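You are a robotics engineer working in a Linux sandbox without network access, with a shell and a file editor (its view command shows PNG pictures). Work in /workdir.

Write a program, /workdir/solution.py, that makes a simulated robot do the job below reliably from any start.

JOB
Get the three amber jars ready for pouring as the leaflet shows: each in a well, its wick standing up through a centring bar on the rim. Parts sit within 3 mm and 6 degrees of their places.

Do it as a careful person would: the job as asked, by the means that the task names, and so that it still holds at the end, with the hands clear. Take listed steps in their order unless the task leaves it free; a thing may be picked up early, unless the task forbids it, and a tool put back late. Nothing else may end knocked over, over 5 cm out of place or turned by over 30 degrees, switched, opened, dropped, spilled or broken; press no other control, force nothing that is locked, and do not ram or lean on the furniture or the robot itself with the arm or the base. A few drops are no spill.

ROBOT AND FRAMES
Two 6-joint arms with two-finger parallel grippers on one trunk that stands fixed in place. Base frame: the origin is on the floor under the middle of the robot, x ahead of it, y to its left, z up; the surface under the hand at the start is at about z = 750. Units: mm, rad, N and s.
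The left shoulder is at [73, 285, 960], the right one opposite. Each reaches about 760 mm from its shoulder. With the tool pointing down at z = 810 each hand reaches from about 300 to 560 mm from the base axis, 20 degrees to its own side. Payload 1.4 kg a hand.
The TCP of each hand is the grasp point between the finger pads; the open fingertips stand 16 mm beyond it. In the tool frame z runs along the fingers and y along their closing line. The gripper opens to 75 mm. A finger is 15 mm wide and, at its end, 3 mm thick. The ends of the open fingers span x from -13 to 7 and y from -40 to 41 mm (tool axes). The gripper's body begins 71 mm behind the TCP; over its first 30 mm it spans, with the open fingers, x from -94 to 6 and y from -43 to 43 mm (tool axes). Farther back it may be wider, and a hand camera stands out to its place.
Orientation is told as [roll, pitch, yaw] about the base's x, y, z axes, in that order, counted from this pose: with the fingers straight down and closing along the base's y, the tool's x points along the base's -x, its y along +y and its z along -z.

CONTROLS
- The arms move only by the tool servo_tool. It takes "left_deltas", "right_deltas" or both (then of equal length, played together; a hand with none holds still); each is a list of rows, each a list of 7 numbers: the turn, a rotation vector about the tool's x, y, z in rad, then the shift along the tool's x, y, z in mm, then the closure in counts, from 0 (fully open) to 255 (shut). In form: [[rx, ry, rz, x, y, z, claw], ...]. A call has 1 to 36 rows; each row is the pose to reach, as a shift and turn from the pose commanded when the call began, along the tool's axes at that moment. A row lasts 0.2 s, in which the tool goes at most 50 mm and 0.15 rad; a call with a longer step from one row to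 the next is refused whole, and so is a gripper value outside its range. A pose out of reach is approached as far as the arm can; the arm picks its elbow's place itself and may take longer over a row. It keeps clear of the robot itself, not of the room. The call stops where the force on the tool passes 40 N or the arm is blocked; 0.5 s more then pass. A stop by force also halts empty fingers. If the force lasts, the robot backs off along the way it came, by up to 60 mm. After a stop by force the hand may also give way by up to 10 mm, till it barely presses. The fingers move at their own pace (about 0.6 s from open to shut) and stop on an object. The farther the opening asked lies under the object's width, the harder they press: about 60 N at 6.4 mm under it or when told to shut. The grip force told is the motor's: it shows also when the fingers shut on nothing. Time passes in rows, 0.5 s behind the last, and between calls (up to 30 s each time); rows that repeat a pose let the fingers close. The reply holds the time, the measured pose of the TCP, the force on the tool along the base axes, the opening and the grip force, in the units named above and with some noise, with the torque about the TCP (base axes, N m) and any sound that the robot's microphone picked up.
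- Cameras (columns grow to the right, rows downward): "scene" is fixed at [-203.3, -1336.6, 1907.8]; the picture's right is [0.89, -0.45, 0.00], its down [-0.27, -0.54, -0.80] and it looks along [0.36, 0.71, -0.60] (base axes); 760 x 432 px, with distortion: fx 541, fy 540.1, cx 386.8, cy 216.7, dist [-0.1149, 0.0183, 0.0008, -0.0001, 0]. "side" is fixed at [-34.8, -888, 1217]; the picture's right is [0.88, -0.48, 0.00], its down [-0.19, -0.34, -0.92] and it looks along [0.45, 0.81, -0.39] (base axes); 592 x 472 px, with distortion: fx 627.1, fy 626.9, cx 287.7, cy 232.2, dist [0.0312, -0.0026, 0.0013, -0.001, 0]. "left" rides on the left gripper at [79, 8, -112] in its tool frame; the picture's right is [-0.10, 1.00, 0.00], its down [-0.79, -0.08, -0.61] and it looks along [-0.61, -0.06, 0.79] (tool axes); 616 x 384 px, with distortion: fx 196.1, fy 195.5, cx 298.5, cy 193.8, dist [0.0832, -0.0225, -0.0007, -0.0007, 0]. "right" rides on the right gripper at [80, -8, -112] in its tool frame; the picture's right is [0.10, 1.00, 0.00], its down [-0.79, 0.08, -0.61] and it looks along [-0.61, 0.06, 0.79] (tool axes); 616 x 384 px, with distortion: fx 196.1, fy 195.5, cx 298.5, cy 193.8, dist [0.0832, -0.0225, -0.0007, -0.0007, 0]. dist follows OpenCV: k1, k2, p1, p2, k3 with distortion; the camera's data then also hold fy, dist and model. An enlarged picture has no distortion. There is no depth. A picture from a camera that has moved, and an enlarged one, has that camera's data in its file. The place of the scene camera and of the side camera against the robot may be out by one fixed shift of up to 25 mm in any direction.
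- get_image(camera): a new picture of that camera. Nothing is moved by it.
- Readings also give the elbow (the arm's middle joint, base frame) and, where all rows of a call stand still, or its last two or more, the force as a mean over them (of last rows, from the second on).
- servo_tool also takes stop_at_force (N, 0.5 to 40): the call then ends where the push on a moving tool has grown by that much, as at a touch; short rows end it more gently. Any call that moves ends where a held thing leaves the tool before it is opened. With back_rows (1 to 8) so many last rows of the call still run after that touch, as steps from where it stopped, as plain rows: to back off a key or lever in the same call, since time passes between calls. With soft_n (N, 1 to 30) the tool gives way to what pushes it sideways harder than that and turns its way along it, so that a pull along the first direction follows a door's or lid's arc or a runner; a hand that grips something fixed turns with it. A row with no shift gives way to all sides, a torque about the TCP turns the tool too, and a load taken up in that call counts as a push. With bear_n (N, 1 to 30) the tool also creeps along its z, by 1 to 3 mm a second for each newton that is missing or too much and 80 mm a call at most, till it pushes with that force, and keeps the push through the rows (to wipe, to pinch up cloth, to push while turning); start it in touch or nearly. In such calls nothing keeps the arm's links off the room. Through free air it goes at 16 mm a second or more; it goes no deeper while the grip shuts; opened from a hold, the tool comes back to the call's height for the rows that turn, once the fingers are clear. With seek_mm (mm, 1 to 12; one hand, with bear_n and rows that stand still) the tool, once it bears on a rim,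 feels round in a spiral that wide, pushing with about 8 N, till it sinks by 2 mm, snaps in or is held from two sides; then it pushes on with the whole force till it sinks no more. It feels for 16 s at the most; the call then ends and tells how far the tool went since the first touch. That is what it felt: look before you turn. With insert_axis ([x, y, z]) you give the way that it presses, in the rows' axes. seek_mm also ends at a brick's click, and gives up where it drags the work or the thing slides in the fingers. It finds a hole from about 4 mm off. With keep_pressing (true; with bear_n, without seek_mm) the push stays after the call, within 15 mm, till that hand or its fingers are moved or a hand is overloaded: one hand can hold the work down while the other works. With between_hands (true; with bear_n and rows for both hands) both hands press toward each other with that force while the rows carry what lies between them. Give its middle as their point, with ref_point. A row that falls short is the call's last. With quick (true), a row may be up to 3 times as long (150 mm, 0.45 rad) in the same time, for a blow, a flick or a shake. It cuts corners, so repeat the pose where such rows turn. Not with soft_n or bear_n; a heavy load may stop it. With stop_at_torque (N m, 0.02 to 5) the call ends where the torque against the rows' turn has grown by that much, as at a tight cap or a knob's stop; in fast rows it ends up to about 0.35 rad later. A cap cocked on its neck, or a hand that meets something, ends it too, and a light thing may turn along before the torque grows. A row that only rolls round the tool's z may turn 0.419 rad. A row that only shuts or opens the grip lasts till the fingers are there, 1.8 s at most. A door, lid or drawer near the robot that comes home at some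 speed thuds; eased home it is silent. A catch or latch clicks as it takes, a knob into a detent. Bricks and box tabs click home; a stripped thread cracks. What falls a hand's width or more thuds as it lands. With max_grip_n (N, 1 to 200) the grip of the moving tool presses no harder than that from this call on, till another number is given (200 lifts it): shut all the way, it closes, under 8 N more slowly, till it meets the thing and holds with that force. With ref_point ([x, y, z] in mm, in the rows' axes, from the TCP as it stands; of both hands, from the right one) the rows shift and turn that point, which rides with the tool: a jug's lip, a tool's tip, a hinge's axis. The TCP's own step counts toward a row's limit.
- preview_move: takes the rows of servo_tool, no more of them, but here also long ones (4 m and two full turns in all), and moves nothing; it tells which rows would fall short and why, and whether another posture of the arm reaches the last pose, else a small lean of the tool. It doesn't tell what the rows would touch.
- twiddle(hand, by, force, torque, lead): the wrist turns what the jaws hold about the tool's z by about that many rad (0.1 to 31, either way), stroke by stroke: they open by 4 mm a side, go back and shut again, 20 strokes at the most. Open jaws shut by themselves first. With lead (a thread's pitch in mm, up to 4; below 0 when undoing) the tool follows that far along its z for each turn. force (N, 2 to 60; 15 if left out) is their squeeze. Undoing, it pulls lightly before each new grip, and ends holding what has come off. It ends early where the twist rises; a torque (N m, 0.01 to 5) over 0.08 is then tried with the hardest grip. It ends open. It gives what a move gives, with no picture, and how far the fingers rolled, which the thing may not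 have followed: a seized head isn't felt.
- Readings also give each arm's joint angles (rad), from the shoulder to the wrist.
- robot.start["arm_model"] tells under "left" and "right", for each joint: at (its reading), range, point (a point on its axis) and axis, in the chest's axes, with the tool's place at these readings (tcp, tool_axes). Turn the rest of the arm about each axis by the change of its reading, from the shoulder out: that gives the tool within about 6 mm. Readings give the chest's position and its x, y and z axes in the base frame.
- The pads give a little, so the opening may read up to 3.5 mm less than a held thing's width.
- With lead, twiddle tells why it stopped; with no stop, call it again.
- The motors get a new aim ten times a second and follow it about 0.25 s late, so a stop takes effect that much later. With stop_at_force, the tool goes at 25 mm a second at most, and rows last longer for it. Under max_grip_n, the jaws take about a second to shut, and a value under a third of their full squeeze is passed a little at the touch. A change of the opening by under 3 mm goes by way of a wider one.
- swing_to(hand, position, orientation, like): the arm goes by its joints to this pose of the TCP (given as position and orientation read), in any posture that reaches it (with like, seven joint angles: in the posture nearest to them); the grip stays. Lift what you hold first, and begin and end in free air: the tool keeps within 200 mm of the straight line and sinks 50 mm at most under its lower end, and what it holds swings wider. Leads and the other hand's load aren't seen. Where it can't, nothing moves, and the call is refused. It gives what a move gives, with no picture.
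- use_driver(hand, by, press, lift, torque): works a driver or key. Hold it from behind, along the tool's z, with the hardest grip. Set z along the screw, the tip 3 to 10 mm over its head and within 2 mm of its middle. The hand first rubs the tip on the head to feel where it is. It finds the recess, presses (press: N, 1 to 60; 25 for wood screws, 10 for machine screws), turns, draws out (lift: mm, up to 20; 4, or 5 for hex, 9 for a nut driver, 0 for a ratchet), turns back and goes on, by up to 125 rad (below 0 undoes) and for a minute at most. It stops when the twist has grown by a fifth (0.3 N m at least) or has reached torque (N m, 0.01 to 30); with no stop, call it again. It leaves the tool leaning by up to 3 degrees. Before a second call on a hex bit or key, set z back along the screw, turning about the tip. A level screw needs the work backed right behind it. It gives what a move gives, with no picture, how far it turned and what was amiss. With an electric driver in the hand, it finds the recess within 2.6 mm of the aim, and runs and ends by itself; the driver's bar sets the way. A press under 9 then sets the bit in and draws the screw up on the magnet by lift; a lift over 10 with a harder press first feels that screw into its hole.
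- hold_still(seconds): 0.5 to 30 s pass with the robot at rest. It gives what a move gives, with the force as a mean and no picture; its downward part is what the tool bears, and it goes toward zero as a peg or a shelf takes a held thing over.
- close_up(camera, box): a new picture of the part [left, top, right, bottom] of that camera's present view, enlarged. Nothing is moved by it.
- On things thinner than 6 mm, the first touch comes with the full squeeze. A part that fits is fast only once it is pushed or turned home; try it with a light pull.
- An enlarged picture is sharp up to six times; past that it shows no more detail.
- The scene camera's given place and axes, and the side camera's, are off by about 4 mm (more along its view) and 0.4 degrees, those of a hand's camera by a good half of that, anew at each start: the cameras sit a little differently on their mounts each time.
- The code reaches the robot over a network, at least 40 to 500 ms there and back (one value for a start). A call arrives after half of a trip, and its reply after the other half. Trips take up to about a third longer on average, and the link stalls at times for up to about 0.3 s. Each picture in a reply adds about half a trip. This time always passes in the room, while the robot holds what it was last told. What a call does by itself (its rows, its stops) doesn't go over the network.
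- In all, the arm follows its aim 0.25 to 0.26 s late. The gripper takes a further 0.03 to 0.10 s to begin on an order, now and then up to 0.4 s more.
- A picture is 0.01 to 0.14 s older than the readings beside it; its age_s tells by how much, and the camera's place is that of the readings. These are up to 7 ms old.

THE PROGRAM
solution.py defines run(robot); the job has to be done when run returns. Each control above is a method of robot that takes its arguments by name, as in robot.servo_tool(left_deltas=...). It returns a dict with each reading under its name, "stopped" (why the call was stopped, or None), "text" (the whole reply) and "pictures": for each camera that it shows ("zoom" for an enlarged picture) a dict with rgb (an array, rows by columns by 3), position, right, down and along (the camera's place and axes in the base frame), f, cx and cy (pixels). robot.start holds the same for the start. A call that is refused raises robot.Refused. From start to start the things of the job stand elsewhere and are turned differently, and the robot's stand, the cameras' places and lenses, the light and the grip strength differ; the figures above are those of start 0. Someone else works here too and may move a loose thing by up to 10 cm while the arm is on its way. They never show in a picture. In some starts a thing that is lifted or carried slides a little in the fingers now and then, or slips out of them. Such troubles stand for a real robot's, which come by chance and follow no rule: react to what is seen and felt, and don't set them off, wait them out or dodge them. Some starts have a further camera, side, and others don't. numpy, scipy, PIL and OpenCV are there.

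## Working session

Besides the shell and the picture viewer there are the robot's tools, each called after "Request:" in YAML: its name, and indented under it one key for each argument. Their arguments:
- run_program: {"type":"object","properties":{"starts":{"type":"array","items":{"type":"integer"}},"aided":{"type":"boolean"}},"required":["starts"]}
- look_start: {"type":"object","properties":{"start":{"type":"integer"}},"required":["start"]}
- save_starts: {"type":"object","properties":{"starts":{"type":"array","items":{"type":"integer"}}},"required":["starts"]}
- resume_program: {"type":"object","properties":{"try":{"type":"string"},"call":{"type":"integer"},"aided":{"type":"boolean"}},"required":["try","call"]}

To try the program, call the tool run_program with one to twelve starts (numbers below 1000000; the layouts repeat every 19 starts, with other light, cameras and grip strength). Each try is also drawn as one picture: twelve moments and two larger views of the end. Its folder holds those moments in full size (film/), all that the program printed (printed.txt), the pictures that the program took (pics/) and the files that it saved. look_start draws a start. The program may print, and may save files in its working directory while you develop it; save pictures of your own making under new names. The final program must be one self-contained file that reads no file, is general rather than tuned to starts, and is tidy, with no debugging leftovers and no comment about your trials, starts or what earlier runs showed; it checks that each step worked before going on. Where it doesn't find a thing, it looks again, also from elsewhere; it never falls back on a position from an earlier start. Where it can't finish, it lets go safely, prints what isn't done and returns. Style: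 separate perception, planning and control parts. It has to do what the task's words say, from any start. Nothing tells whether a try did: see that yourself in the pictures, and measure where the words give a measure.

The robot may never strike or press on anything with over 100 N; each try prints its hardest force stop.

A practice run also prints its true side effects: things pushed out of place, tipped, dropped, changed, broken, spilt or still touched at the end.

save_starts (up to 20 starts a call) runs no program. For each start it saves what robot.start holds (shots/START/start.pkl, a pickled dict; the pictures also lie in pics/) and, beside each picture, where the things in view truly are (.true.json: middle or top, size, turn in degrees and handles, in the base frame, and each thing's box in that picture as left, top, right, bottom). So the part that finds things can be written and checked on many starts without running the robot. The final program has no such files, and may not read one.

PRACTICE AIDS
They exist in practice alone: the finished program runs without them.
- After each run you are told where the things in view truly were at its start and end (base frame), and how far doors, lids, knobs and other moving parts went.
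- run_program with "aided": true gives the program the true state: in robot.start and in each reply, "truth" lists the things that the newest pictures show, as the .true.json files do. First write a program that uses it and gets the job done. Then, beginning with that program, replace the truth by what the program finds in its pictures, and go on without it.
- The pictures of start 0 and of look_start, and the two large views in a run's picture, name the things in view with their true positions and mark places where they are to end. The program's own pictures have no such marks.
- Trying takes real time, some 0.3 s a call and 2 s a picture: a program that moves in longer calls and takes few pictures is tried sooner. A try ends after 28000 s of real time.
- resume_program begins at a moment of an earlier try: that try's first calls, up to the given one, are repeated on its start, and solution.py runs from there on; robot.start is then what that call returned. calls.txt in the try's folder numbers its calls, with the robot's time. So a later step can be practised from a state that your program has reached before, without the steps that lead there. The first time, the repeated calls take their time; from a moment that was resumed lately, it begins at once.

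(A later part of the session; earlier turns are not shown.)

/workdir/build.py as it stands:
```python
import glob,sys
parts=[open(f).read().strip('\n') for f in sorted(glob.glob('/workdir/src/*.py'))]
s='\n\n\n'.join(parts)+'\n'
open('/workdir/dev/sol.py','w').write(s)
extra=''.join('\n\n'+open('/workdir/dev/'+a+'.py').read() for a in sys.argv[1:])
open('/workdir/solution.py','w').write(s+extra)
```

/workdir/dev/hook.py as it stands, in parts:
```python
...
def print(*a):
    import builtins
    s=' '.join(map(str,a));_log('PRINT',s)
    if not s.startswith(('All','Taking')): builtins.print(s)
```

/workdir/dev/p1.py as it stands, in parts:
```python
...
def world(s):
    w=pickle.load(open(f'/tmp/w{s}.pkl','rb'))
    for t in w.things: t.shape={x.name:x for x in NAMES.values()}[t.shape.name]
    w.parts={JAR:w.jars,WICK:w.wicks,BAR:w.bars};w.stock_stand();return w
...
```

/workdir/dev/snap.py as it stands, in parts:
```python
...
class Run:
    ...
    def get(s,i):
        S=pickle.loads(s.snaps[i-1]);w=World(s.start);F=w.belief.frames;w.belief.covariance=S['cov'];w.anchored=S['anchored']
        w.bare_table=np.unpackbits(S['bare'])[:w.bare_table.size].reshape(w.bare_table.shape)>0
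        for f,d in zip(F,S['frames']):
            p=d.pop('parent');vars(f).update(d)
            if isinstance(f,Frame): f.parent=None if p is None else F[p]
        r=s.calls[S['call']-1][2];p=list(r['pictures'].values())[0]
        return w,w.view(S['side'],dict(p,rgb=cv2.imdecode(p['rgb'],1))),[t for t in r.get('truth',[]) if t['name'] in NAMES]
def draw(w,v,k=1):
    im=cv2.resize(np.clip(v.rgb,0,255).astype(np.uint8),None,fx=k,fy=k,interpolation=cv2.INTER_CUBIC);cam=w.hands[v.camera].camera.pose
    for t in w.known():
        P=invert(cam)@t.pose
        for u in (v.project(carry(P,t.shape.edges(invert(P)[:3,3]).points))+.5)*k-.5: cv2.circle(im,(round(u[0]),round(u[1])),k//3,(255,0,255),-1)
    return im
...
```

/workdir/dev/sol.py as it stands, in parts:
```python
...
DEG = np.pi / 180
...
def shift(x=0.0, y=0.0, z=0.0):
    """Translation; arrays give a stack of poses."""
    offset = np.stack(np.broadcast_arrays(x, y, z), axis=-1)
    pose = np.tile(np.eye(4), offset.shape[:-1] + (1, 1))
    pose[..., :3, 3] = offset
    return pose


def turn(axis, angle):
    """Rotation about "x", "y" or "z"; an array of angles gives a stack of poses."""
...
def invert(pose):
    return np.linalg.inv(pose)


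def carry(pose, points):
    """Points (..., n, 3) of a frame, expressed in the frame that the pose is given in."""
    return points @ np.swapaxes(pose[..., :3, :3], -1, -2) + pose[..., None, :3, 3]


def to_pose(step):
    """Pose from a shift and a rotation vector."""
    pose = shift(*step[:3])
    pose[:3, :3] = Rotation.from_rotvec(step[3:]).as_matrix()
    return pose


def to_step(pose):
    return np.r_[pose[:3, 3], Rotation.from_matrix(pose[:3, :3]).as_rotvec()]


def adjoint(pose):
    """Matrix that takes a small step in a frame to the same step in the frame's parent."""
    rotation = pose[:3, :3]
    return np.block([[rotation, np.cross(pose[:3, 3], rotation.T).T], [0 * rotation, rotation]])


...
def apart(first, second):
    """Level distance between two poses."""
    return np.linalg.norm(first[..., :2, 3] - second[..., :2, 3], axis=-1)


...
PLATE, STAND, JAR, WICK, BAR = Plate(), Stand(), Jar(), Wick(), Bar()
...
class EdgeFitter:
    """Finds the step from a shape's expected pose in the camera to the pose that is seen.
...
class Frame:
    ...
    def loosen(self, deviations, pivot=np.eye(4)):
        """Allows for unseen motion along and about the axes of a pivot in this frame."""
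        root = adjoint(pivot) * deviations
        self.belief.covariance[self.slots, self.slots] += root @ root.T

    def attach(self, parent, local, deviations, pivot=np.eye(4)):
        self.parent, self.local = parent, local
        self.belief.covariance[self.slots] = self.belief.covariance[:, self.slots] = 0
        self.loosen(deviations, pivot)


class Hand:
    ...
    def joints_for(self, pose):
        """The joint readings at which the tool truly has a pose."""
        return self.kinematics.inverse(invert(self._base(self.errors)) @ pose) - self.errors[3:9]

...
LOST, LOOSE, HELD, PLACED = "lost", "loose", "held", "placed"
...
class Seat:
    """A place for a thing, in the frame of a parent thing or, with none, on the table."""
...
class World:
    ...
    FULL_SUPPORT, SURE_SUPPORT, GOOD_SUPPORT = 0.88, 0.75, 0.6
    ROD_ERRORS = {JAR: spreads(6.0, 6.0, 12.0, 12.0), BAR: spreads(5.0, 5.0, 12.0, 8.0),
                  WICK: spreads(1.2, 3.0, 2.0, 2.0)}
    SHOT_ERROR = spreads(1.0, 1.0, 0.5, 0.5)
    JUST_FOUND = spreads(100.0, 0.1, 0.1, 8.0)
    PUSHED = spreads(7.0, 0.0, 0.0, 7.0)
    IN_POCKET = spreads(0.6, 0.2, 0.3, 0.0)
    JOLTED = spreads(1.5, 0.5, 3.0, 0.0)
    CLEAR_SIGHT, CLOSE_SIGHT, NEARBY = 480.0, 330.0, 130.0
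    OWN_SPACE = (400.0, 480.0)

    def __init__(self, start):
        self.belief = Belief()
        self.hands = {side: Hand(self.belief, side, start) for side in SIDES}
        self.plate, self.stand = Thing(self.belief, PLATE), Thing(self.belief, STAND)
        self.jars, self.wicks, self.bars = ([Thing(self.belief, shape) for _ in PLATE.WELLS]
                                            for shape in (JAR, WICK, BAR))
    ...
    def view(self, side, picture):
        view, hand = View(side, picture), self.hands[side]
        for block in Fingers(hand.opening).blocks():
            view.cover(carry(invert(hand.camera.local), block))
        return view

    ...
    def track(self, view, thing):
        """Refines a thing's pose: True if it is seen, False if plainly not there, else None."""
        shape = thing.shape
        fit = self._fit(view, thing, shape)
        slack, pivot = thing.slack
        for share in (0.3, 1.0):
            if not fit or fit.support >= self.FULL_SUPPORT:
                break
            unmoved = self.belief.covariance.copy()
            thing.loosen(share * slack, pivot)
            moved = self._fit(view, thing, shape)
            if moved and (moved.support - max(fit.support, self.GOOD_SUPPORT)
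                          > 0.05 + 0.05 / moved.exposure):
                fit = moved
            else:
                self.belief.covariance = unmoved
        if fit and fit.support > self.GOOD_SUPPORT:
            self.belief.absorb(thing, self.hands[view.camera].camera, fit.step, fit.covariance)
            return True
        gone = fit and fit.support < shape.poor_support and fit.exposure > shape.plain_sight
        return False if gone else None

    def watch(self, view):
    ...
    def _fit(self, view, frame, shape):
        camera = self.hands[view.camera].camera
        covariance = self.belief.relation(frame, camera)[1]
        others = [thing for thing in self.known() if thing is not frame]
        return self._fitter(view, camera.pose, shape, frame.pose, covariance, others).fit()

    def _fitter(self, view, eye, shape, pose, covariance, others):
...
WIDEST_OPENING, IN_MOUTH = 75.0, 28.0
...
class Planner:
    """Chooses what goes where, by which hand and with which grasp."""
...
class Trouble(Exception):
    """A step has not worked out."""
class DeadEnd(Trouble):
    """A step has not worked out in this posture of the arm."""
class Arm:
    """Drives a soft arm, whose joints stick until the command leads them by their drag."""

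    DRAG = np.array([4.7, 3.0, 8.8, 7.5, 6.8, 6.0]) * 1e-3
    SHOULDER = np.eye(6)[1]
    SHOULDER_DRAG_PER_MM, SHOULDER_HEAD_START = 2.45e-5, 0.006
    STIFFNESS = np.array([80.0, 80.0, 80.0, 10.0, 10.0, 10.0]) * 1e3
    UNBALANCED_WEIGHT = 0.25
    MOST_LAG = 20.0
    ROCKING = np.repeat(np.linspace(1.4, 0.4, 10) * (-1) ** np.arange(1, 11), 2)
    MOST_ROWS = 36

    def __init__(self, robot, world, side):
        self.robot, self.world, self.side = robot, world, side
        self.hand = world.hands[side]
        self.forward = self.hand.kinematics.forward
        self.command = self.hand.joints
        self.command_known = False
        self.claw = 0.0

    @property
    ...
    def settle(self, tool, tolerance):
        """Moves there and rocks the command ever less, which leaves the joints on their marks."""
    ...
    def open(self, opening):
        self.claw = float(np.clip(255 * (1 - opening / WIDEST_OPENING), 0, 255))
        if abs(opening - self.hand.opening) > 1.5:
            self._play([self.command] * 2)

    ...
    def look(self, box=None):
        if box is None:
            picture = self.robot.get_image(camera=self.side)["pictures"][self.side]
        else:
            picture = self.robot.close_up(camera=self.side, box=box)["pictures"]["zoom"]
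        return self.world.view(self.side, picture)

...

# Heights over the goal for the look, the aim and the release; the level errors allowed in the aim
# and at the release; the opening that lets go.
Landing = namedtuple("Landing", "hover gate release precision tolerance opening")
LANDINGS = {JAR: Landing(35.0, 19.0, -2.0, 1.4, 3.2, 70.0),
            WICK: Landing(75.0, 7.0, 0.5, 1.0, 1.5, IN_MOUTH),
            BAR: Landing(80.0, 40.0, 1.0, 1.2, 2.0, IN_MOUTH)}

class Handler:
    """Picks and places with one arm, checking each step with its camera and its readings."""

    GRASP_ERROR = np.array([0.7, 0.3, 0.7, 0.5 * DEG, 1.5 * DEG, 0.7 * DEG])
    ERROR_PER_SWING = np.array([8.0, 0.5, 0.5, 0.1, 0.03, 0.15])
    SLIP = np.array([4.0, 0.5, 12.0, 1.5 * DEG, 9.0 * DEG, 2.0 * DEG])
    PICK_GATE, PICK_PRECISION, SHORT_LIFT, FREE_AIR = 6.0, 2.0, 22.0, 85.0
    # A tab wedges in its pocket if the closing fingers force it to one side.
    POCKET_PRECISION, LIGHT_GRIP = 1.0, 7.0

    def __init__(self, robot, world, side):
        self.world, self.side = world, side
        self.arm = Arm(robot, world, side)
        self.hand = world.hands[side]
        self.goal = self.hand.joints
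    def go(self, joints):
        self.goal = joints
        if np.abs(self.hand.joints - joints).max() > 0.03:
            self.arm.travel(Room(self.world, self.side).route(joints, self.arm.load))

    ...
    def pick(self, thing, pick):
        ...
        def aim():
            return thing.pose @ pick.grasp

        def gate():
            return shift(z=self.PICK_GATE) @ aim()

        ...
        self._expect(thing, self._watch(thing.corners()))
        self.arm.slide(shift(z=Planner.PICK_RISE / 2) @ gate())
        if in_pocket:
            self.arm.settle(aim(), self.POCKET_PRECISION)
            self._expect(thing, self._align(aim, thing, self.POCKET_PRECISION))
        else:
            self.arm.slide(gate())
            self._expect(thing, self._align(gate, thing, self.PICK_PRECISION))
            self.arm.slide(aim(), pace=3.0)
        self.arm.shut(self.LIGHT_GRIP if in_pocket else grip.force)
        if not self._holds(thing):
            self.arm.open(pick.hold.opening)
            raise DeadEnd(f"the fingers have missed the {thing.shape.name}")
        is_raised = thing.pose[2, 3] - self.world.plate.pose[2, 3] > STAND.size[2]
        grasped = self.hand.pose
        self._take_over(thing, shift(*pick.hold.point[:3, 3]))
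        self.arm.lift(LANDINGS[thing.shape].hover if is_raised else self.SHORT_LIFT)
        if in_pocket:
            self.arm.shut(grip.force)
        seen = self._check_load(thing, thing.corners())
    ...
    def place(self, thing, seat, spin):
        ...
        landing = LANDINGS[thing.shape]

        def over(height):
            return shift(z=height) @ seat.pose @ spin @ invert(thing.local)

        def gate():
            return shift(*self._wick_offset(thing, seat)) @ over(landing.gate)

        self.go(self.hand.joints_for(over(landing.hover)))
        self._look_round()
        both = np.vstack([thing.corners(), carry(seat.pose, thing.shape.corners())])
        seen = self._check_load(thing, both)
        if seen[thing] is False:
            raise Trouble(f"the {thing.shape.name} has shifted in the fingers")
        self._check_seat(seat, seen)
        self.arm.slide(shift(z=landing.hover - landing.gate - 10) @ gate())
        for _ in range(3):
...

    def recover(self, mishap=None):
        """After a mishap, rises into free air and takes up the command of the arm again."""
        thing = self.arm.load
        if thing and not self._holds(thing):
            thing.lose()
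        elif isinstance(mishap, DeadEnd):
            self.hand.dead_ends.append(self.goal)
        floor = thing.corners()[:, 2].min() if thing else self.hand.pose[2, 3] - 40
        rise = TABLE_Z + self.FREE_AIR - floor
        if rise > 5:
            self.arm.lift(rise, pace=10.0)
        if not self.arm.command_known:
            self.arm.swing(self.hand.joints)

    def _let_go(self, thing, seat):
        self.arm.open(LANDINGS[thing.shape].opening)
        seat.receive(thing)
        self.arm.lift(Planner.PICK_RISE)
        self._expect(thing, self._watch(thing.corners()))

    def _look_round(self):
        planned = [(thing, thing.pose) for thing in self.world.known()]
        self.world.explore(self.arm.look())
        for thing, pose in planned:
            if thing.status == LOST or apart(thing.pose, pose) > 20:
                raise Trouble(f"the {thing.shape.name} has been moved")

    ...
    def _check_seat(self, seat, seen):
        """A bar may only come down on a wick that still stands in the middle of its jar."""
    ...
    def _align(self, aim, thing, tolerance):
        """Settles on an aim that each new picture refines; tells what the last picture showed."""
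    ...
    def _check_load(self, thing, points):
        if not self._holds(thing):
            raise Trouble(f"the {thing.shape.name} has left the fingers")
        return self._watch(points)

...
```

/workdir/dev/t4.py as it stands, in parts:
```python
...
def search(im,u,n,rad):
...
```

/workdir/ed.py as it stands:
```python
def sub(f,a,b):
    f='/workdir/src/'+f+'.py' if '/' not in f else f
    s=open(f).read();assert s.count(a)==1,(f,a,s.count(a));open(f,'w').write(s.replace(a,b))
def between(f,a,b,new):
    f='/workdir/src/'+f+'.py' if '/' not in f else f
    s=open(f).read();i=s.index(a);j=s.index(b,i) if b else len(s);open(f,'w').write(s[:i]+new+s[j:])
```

View /tmp/a.png

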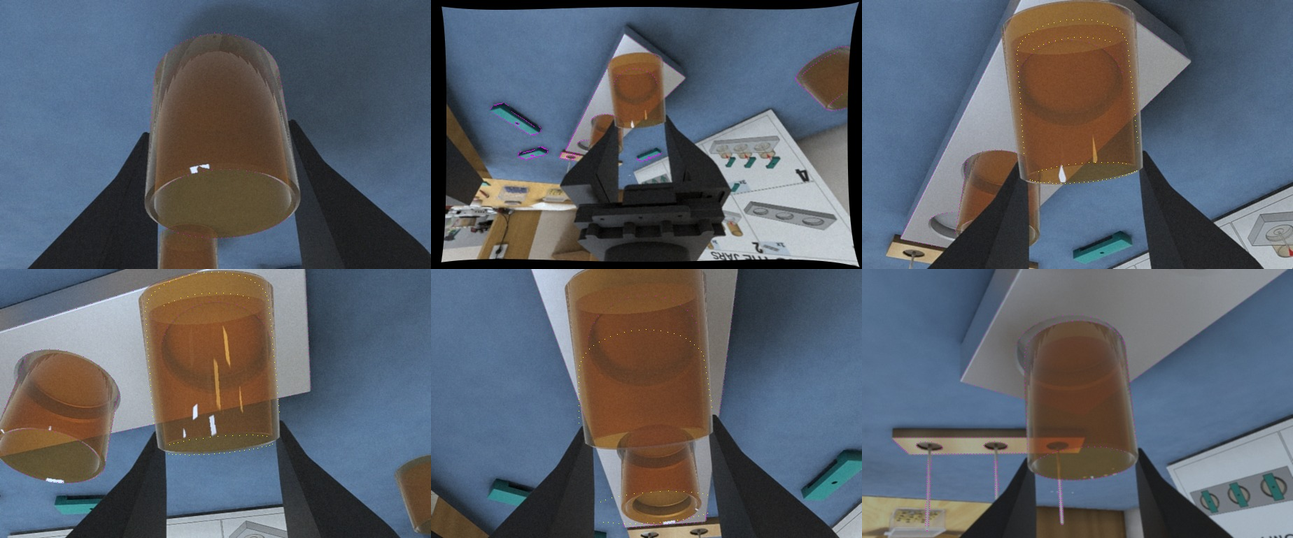

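```bash
cd /workdir/dev && cat > /tmp/s1.py <<'E'
import sys;sys.path.insert(0,'/workdir/dev')
from snap import *
C=[('022_start83',(25,27,29,31)),('022_start85',(25,)),('021_start72',(16,))]
for name,ps in C:
    R=Run(name)
    for p in ps:
        s=''
        for share,wide,sl in((1,14,None),(2,14,None),(2,25,None),(1,14,[7,.5,14,1.5*DEG,15*DEG,2*DEG]),(1,25,[7,.5,14,1.5*DEG,15*DEG,2*DEG])):
            EdgeFitter.WIDEST_SEARCH=wide
            w,v,T=R.get(p);t=[t for t in w.things if t.status==HELD][0];piv=t.slack[1];t.loosen(share*np.array(t.slack[0] if sl is None else sl),piv);f=w._fit(v,t,t.shape)
            d=to_step(invert(piv)@to_pose(f.step)@piv);s+=' | %d (%.0f,%.0f,%.0f)'%(100*f.support,d[0],d[2],d[4]/DEG)
        print(name,p,s)
E
python /tmp/s1.py; cd ..; python - <<'E'
import glob,re,numpy as np
G={}
for f in glob.glob('runs/02[12]_*/log.txt')+glob.glob('runs/01[57]_*/log.txt'):
    prev=''
    for l in open(f):
        m=re.search(r' PICK (\D+)',l)
        if m:k=m[1]
        if ' shut ' in l and 'slide' in prev: G.setdefault(k,[]).append(eval(re.search(r'miss (\S+)',prev)[1]))
        prev=l
for k,a in G.items(): a=np.array(a);print(k,len(a),a.mean(0).round(1),a.std(0).round(1),np.sort(a[:,2])[-6:])
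E
grep -h "missed the" runs/0{15,17,21,22}_*/log.txt | grep -c TROUBLE; grep -ho "[a-z]*[0-2]:[0-9]*/[0-9/]*e\?[0-9]\?~[1-9][0-9]\.[0-9]" runs/0{12,13,15,17,21,22}_*/log.txt | tr '\n' ' '
```

```text
022_start83 25  | 33 (-2,-28,27) | 47 (-17,-16,28) | 48 (-17,-16,28) | 51 (-15,-20,46) | 46 (-16,-17,29)
022_start83 27  | 43 (-13,-19,29) | 29 (-12,-18,33) | 45 (-17,-16,29) | 36 (-19,-28,34) | 31 (-15,-18,31)
022_start83 29  | 23 (-6,8,13) | 27 (-6,8,12) | 28 (-6,8,12) | 25 (-6,9,13) | 25 (-6,9,12)
022_start83 31  | 39 (-12,-20,28) | 64 (-16,-17,28) | 60 (-15,-17,28) | 31 (-26,-33,41) | 52 (-13,-18,29)
022_start85 25  | 85 (1,-24,0) | 85 (1,-24,0) | 85 (1,-24,0) | 85 (1,-24,0) | 85 (1,-24,0)
021_start72 16  | 96 (-10,-22,13) | 96 (-10,-22,13) | 96 (-10,-22,13) | 96 (-10,-22,13) | 96 (-10,-22,13)
jar 152 [0.  0.1 0.1] [1.  0.8 1.3] [2.3 2.5 3.3 4.4 5.9 6.3]
bar 158 [-0.2  0.   0.1] [0.9 0.7 1.1] [2.1 2.3 3.4 4.  4.  4.5]
wick 90 [-0.2 -0.  -0. ] [0.9 0.6 1.4] [2.4 2.5 3.1 3.6 3.6 5.3]
1
wick2:45/90~10.9 jar0:20/76~12.4 bar0:84/84~13.4 bar0:78/82~11.4 bar0:83/83~10.0 bar0:87/89~12.0 bar0:85/85~10.9 bar2:78/79~20.8 wick1:20/70~17.8 wick1:50/84~15.6 wick0:0/100~11.6 bar1:66/96~12.0 jar0:82/82~10.0 wick1:87/100~10.4 wick1:67/98~21.2 jar1:22/81~15.5 wick2:75/100~13.6 wick1:55/93~11.7 wick1:62/52~12.2 bar0:75/75e3~21.7 jar0:1/96~28.4 jar2:28/93~24.1 bar2:86/87~15.3 wick1:59/61/97~26.0 bar0:11/15/99~14.0 jar1:18/20/85~24.2 
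```

```bash
cd /workdir/dev && cat > /tmp/s1.py <<'E'
import sys;sys.path.insert(0,'/workdir/dev')
from snap import *
R=Run('022_start83');ims=[]
for p in (25,27,29,31):
    best=None
    for x,z,a in product((-16,-8,0),(-24,-16,-8),(15,30,45)):
        w,v,T=R.get(p) if best is None else (w,v,T);t=w.jars[0];piv=t.slack[1]
        if best is None: L=t.local;t.loosen(.4*t.slack[0],piv)
        t.local=L@piv@to_pose(np.array([x,0,z,0,a*DEG,0]))@invert(piv);f=w._fit(v,t,JAR)
        if f and (best is None or f.support>best[0]): best=f.support,t.local@to_pose(f.step)
    t.local=best[1];print(p,best[0],to_step(invert(L@piv)@t.local@piv)*[1,1,1,57,57,57],w.hands['left'].opening);ims.append(draw(w,v))
cv2.imwrite('/tmp/a.png',np.vstack([np.hstack(ims[:2]),np.hstack(ims[2:])])[...,::-1])
E
python /tmp/s1.py
```

```text
25 0.6796116504854369 [-15.3   0.1 -19.2  -0.1  46.3   0. ] 50.5
27 0.7818181818181819 [-14.7   0.1 -19.7   0.   46.   -0. ] 50.5
29 0.5204081632653061 [-13.1  -0.3 -21.2   0.2  46.9  -0.1] 50.5
31 0.9701492537313433 [-14.9   0.1 -19.5   0.2  46.5  -0.1] 50.5
```

View /tmp/a.png

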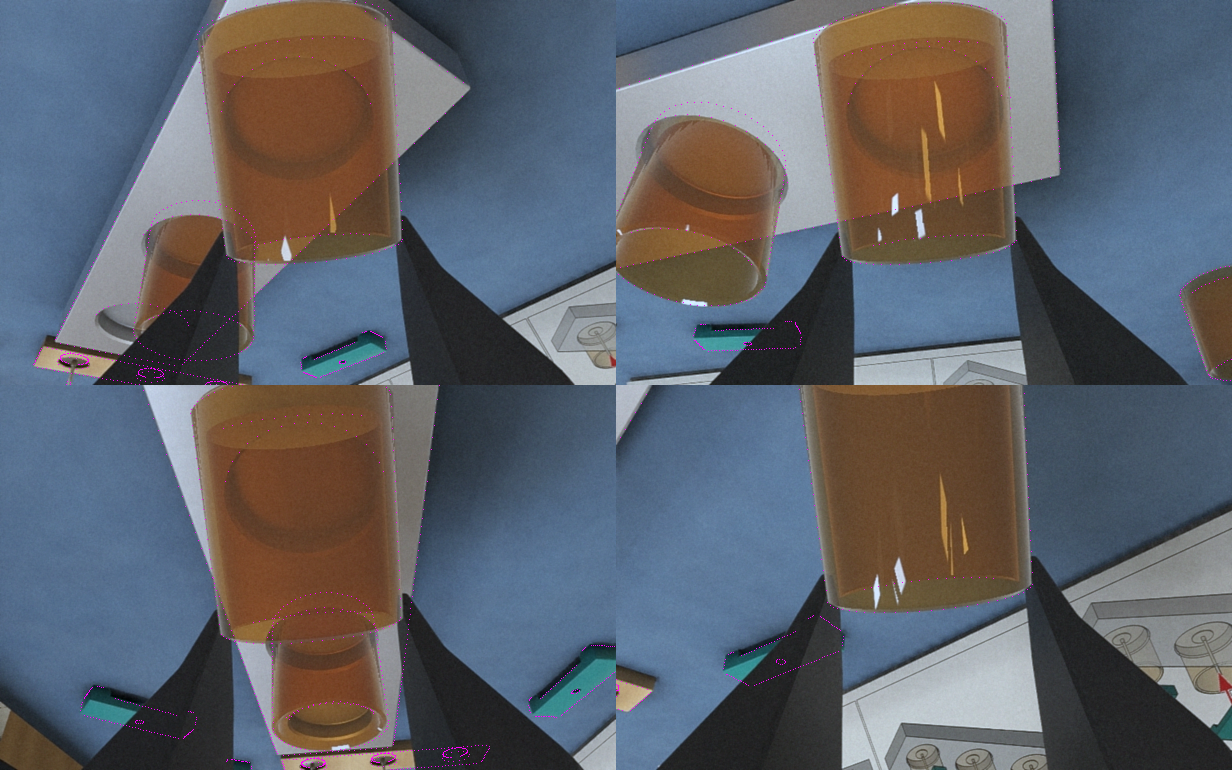

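```bash
cd /workdir && cp -r src /tmp/src_022 && cat > /tmp/e.py <<'E'
from ed import *
sub('f_world','''    CLEAR_SIGHT, CLOSE_SIGHT''','''    SLIPS = [turn("y", swing * DEG) @ shift(z=-slide)
             for swing, slide in product(range(-60, 61, 15), (0, 12, 24))]
    CLEAR_SIGHT, CLOSE_SIGHT''')
sub('f_world','''        gone = fit and fit.support < shape.poor_support and fit.exposure > shape.plain_sight
        return False if gone else None
''','''        plain_sight = min(shape.plain_sight, 0.35 if thing.status == HELD else 1.0)
        gone = fit and fit.support < shape.poor_support and fit.exposure > plain_sight
        return False if gone else None

    def regain(self, view, thing):
        """Tracks a held thing that may have slid or swung far in the fingers."""
        (slack, pivot), camera = thing.slack, self.hands[view.camera].camera
        root = adjoint(pivot) * slack * 0.4
        best, local = self.GOOD_SUPPORT - 0.05, thing.local
        for slip in pivot @ self.SLIPS @ invert(pivot):
            fit = self._fitter(view, camera.pose, thing.shape, thing.pose @ slip, root @ root.T,
                               []).fit()
            score = fit.support - np.linalg.norm(to_step(slip)[3:]) / 20 if fit else 0.0
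            if score > best and fit.exposure > 0.4:
                best, local = score, thing.local @ slip @ to_pose(fit.step)
        if local is not thing.local:
            thing.attach(thing.parent, local, 0.2 * slack, pivot)
        return self.track(view, thing)
''')
sub('i_handler','''# Heights over the goal for the look, the aim and the release; the level errors allowed in the aim
# and at the release; the opening that lets go.''','''# Heights over the goal for the look, the aim and the release; the level errors allowed in the aim
# and, at first, at the release; the opening that lets go.''')
sub('i_handler','0.5, 1.0, 1.5, IN_MOUTH','0.5, 1.0, 1.0, IN_MOUTH')
sub('i_handler','1.0, 1.2, 2.0, IN_MOUTH','1.0, 1.2, 1.5, IN_MOUTH')
sub('i_handler','''            self.arm.slide(aim(), pace=3.0)
        self.arm.shut''','''            self.arm.slide(aim(), pace=3.0)
            if (self.hand.pose - aim())[2, 3] > self.PICK_PRECISION:
                self.arm.settle(aim(), self.PICK_PRECISION)
        self.arm.shut''')
between('i_handler','        self.go(self.hand.joints_for(over(landing.hover)))','    def recover(','''        seen = self._bring(thing, seat.pose @ spin, landing.hover)
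        if seen[thing] is False:
            raise DeadEnd(f"the {thing.shape.name} cannot be made out in the fingers")
        self._check_seat(seat, seen)
        self.arm.slide(shift(z=landing.hover - landing.gate - 10) @ gate())
        for leeway in (0.0, 0.2, 0.4, 0.6):
            self.arm.settle(gate(), landing.precision)
            self._align(gate, thing, 1.25 * landing.precision)
            self.arm.slide(over(landing.release), pace=3.0)
            self._check_load(thing, thing.corners())
            height = (thing.pose - seat.pose)[2, 3] - max(landing.release, 0)
            if height > landing.tolerance + 4.0:
                thing.loosen(*thing.slack)
                raise Trouble(f"the {thing.shape.name} does not go down into its place")
            if max(apart(thing.pose, seat.pose), height - 0.7) < landing.tolerance + leeway:
                break
        self._let_go(thing, seat)

    def put_down(self, thing, spot):
        """Leaves the held thing on the table, even if it touches down early."""
        self._bring(thing, spot, Planner.PICK_RISE)
        with suppress(Trouble):
            self.arm.slide(spot @ invert(thing.local), pace=3.0)
        self._let_go(thing, Seat(None, spot))

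''')
sub('i_handler','''    def _let_go(self, thing, seat):''','''    def _bring(self, thing, goal, height):
        """Carries the held thing to a height over a goal, and tells what is seen there."""
        held, corners = thing.local, thing.shape.corners()
        self.go(self.hand.joints_for(shift(z=height) @ goal @ invert(held)))
        self._look_round()
        seen = self._check_load(thing, np.vstack([thing.corners(), carry(goal, corners)]))
        if not seen[thing]:
            seen[thing] = self.world.regain(self.arm.look(Arm.FINGER_BOX), thing)
        if np.abs(carry(thing.local, corners) - carry(held, corners)).max() > self.MOST_SLIP:
            raise Trouble(f"the {thing.shape.name} has shifted in the fingers")
        return seen

    def _let_go(self, thing, seat):''')
sub('i_handler','''    PICK_GATE, PICK''','''    MOST_SLIP = 12.0
    PICK_GATE, PICK''')
sub('h_arm','''    MOST_ROWS = 36
''','''    MOST_ROWS = 36
    FINGER_BOX = [114, 10, 484, 240]
''')
E
PYTHONPATH=. python /tmp/e.py; python build.py hook; cd dev; cat > /tmp/s2.py <<'E'
import sys;sys.path.insert(0,'/workdir/dev')
from snap import *
import re
C=[('022_start83',(24,25,26,27,28,29,30,31)),('022_start85',(25,)),('021_start72',(16,46)),('022_start79',(19,)),('021_start66',(25,)),('021_start70',(139,143,147))]
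for name in('022_start74','022_start79'):
    L=open('/workdir/runs/%s/log.txt'%name).read();C.append((name,[int(x)+1 for x in re.findall(r' PLACE .*\n.*pic(\d+) f196',L)]))
for name,ps in C:
    R=Run(name)
    for p in ps:
        w,v,T=R.get(p);t=[t for t in w.things if t.status==HELD][0];piv=t.slack[1];L=t.local;t0=time.time();r=w.regain(v,t)
        print(name,p,t.shape.name,int(v.focal),r,to_step(invert(L@piv)@t.local@piv)*[1,1,1,57,57,57],'%.1fs'%(time.time()-t0))
E
python /tmp/s2.py
```

```text
022_start83 24 jar 196 True [-15.2   0.1 -19.4  -0.1  46.4   0. ] 1.1s
022_start83 25 jar 475 True [-14.8   0.1 -19.7  -0.   46.3   0. ] 1.8s
022_start83 26 jar 196 True [-15.3   0.  -19.1   0.2  45.9  -0.1] 1.1s
022_start83 27 jar 472 True [-14.6   0.1 -19.8   0.   46.   -0. ] 1.8s
022_start83 28 jar 196 False [ 0. -0.  0.  0.  0.  0.] 0.9s
022_start83 29 jar 495 False [-0.  0. -0.  0. -0.  0.] 1.7s
022_start83 30 jar 196 True [-14.9   0.2 -19.1   0.3  45.2  -0.1] 1.1s
022_start83 31 jar 552 True [-14.8   0.1 -19.7   0.2  46.5  -0.1] 1.6s
022_start85 25 jar 435 True [  0.3  -0.1 -24.   -0.4  -0.    0. ] 1.7s
021_start72 16 jar 521 True [ -9.8   0.2 -22.1   0.4  13.   -0.1] 1.5s
021_start72 46 jar 553 None [-0.  -0.   0.1 -0.1 -0.2 -0. ] 1.8s
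022_start79 19 jar 552 None [ 0. -0. -0.  0.  0.  0.] 1.7s
021_start66 25 jar 439 None [ 0.2  0.   0.1 -0.2 -0.1  0. ] 1.6s
021_start70 139 centring bar 458 True [-0.   0.1 -0.1 -0.3  0.3 -2.8] 1.5s
021_start70 143 centring bar 446 True [ 0.2  0.1  0.1 -0.5 -0.1 -0.3] 1.7s
021_start70 147 centring bar 419 True [ 0.9  0.  -5.7 -0.6  9.5 -0.3] 1.4s
022_start74 17 jar 473 True [ 0.  0.  0.  0. -0. -0.] 1.5s
022_start74 26 jar 459 True [ 0.2 -0.  -0.1  0.   0.1  0. ] 1.4s
022_start74 35 jar 457 True [ 0.3  0.  -0.2  0.   0.1 -0. ] 1.4s
022_start74 44 wick 492 True [-0.6 -0.  -1.5  0.1 -1.3  0. ] 1.2s
022_start74 56 wick 457 True [ 0.5 -0.1 -2.8  0.1 -1.4  0. ] 1.2s
022_start74 66 wick 430 True [ 0.3 -0.  -2.8  0.1 -1.9  0. ] 1.2s
022_start74 80 centring bar 518 True [ 0.8 -0.  -0.9 -0.2  0.1 -0.3] 1.5s
022_start74 89 centring bar 471 True [ 0.6  0.1 -0.4 -0.1 -0.1 -0. ] 1.5s
022_start74 98 centring bar 557 True [ 0.7 -0.1 -0.7  0.   0.2 -0.2] 1.5s
022_start79 17 jar 478 True [-0.1  0.   0.1  0.2 -0.3  0. ] 1.6s
022_start79 26 jar 461 True [-0.1 -0.   0.1 -0.3 -0.1  0. ] 1.4s
022_start79 37 jar 461 True [ 0.4  0.  -0.1 -0.1  0.1  0. ] 1.5s
022_start79 46 wick 496 True [-0.2  0.  -2.1  0.1 -1.4  0. ] 1.2s
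022_start79 56 wick 486 True [ 0.1  0.  -2.6  0.1 -1.5 -0. ] 1.2s
022_start79 69 wick 422 True [ 0.6  0.  -0.4 -0.   0.1 -0. ] 1.1s
022_start79 86 centring bar 532 True [ 0.6 -0.  -0.6  0.1 -0.2 -0.1] 1.5s
022_start79 96 centring bar 489 True [ 0.8  0.  -0.8  0.   0.2 -0. ] 1.4s
022_start79 109 centring bar 422 True [ 1.5  0.1 -5.2  0.1  8.9 -1.9] 1.4s
```

```bash
cd /workdir; ls; wc -l src/*.py; cd dev; time python smoke.py 015_start40 2>&1 | tail -20
```

```text
build.py
ctx.sh
dev
ed.py
ev.sh
lay.py
mont.py
pics
runs
shots
solution.py
src
start0
   143 src/a_geometry.py
   276 src/b_shapes.py
   185 src/c_vision.py
   182 src/d_finder.py
   136 src/e_belief.py
   341 src/f_world.py
   237 src/g_planner.py
   165 src/h_arm.py
   224 src/i_handler.py
   222 src/j_job.py
  2111 total
All jars are in place.
All wicks are in place.
All centring bars are in place.
t 407.79999999999995
real	0m19.412s
user	0m19.163s
sys	0m0.416s
```

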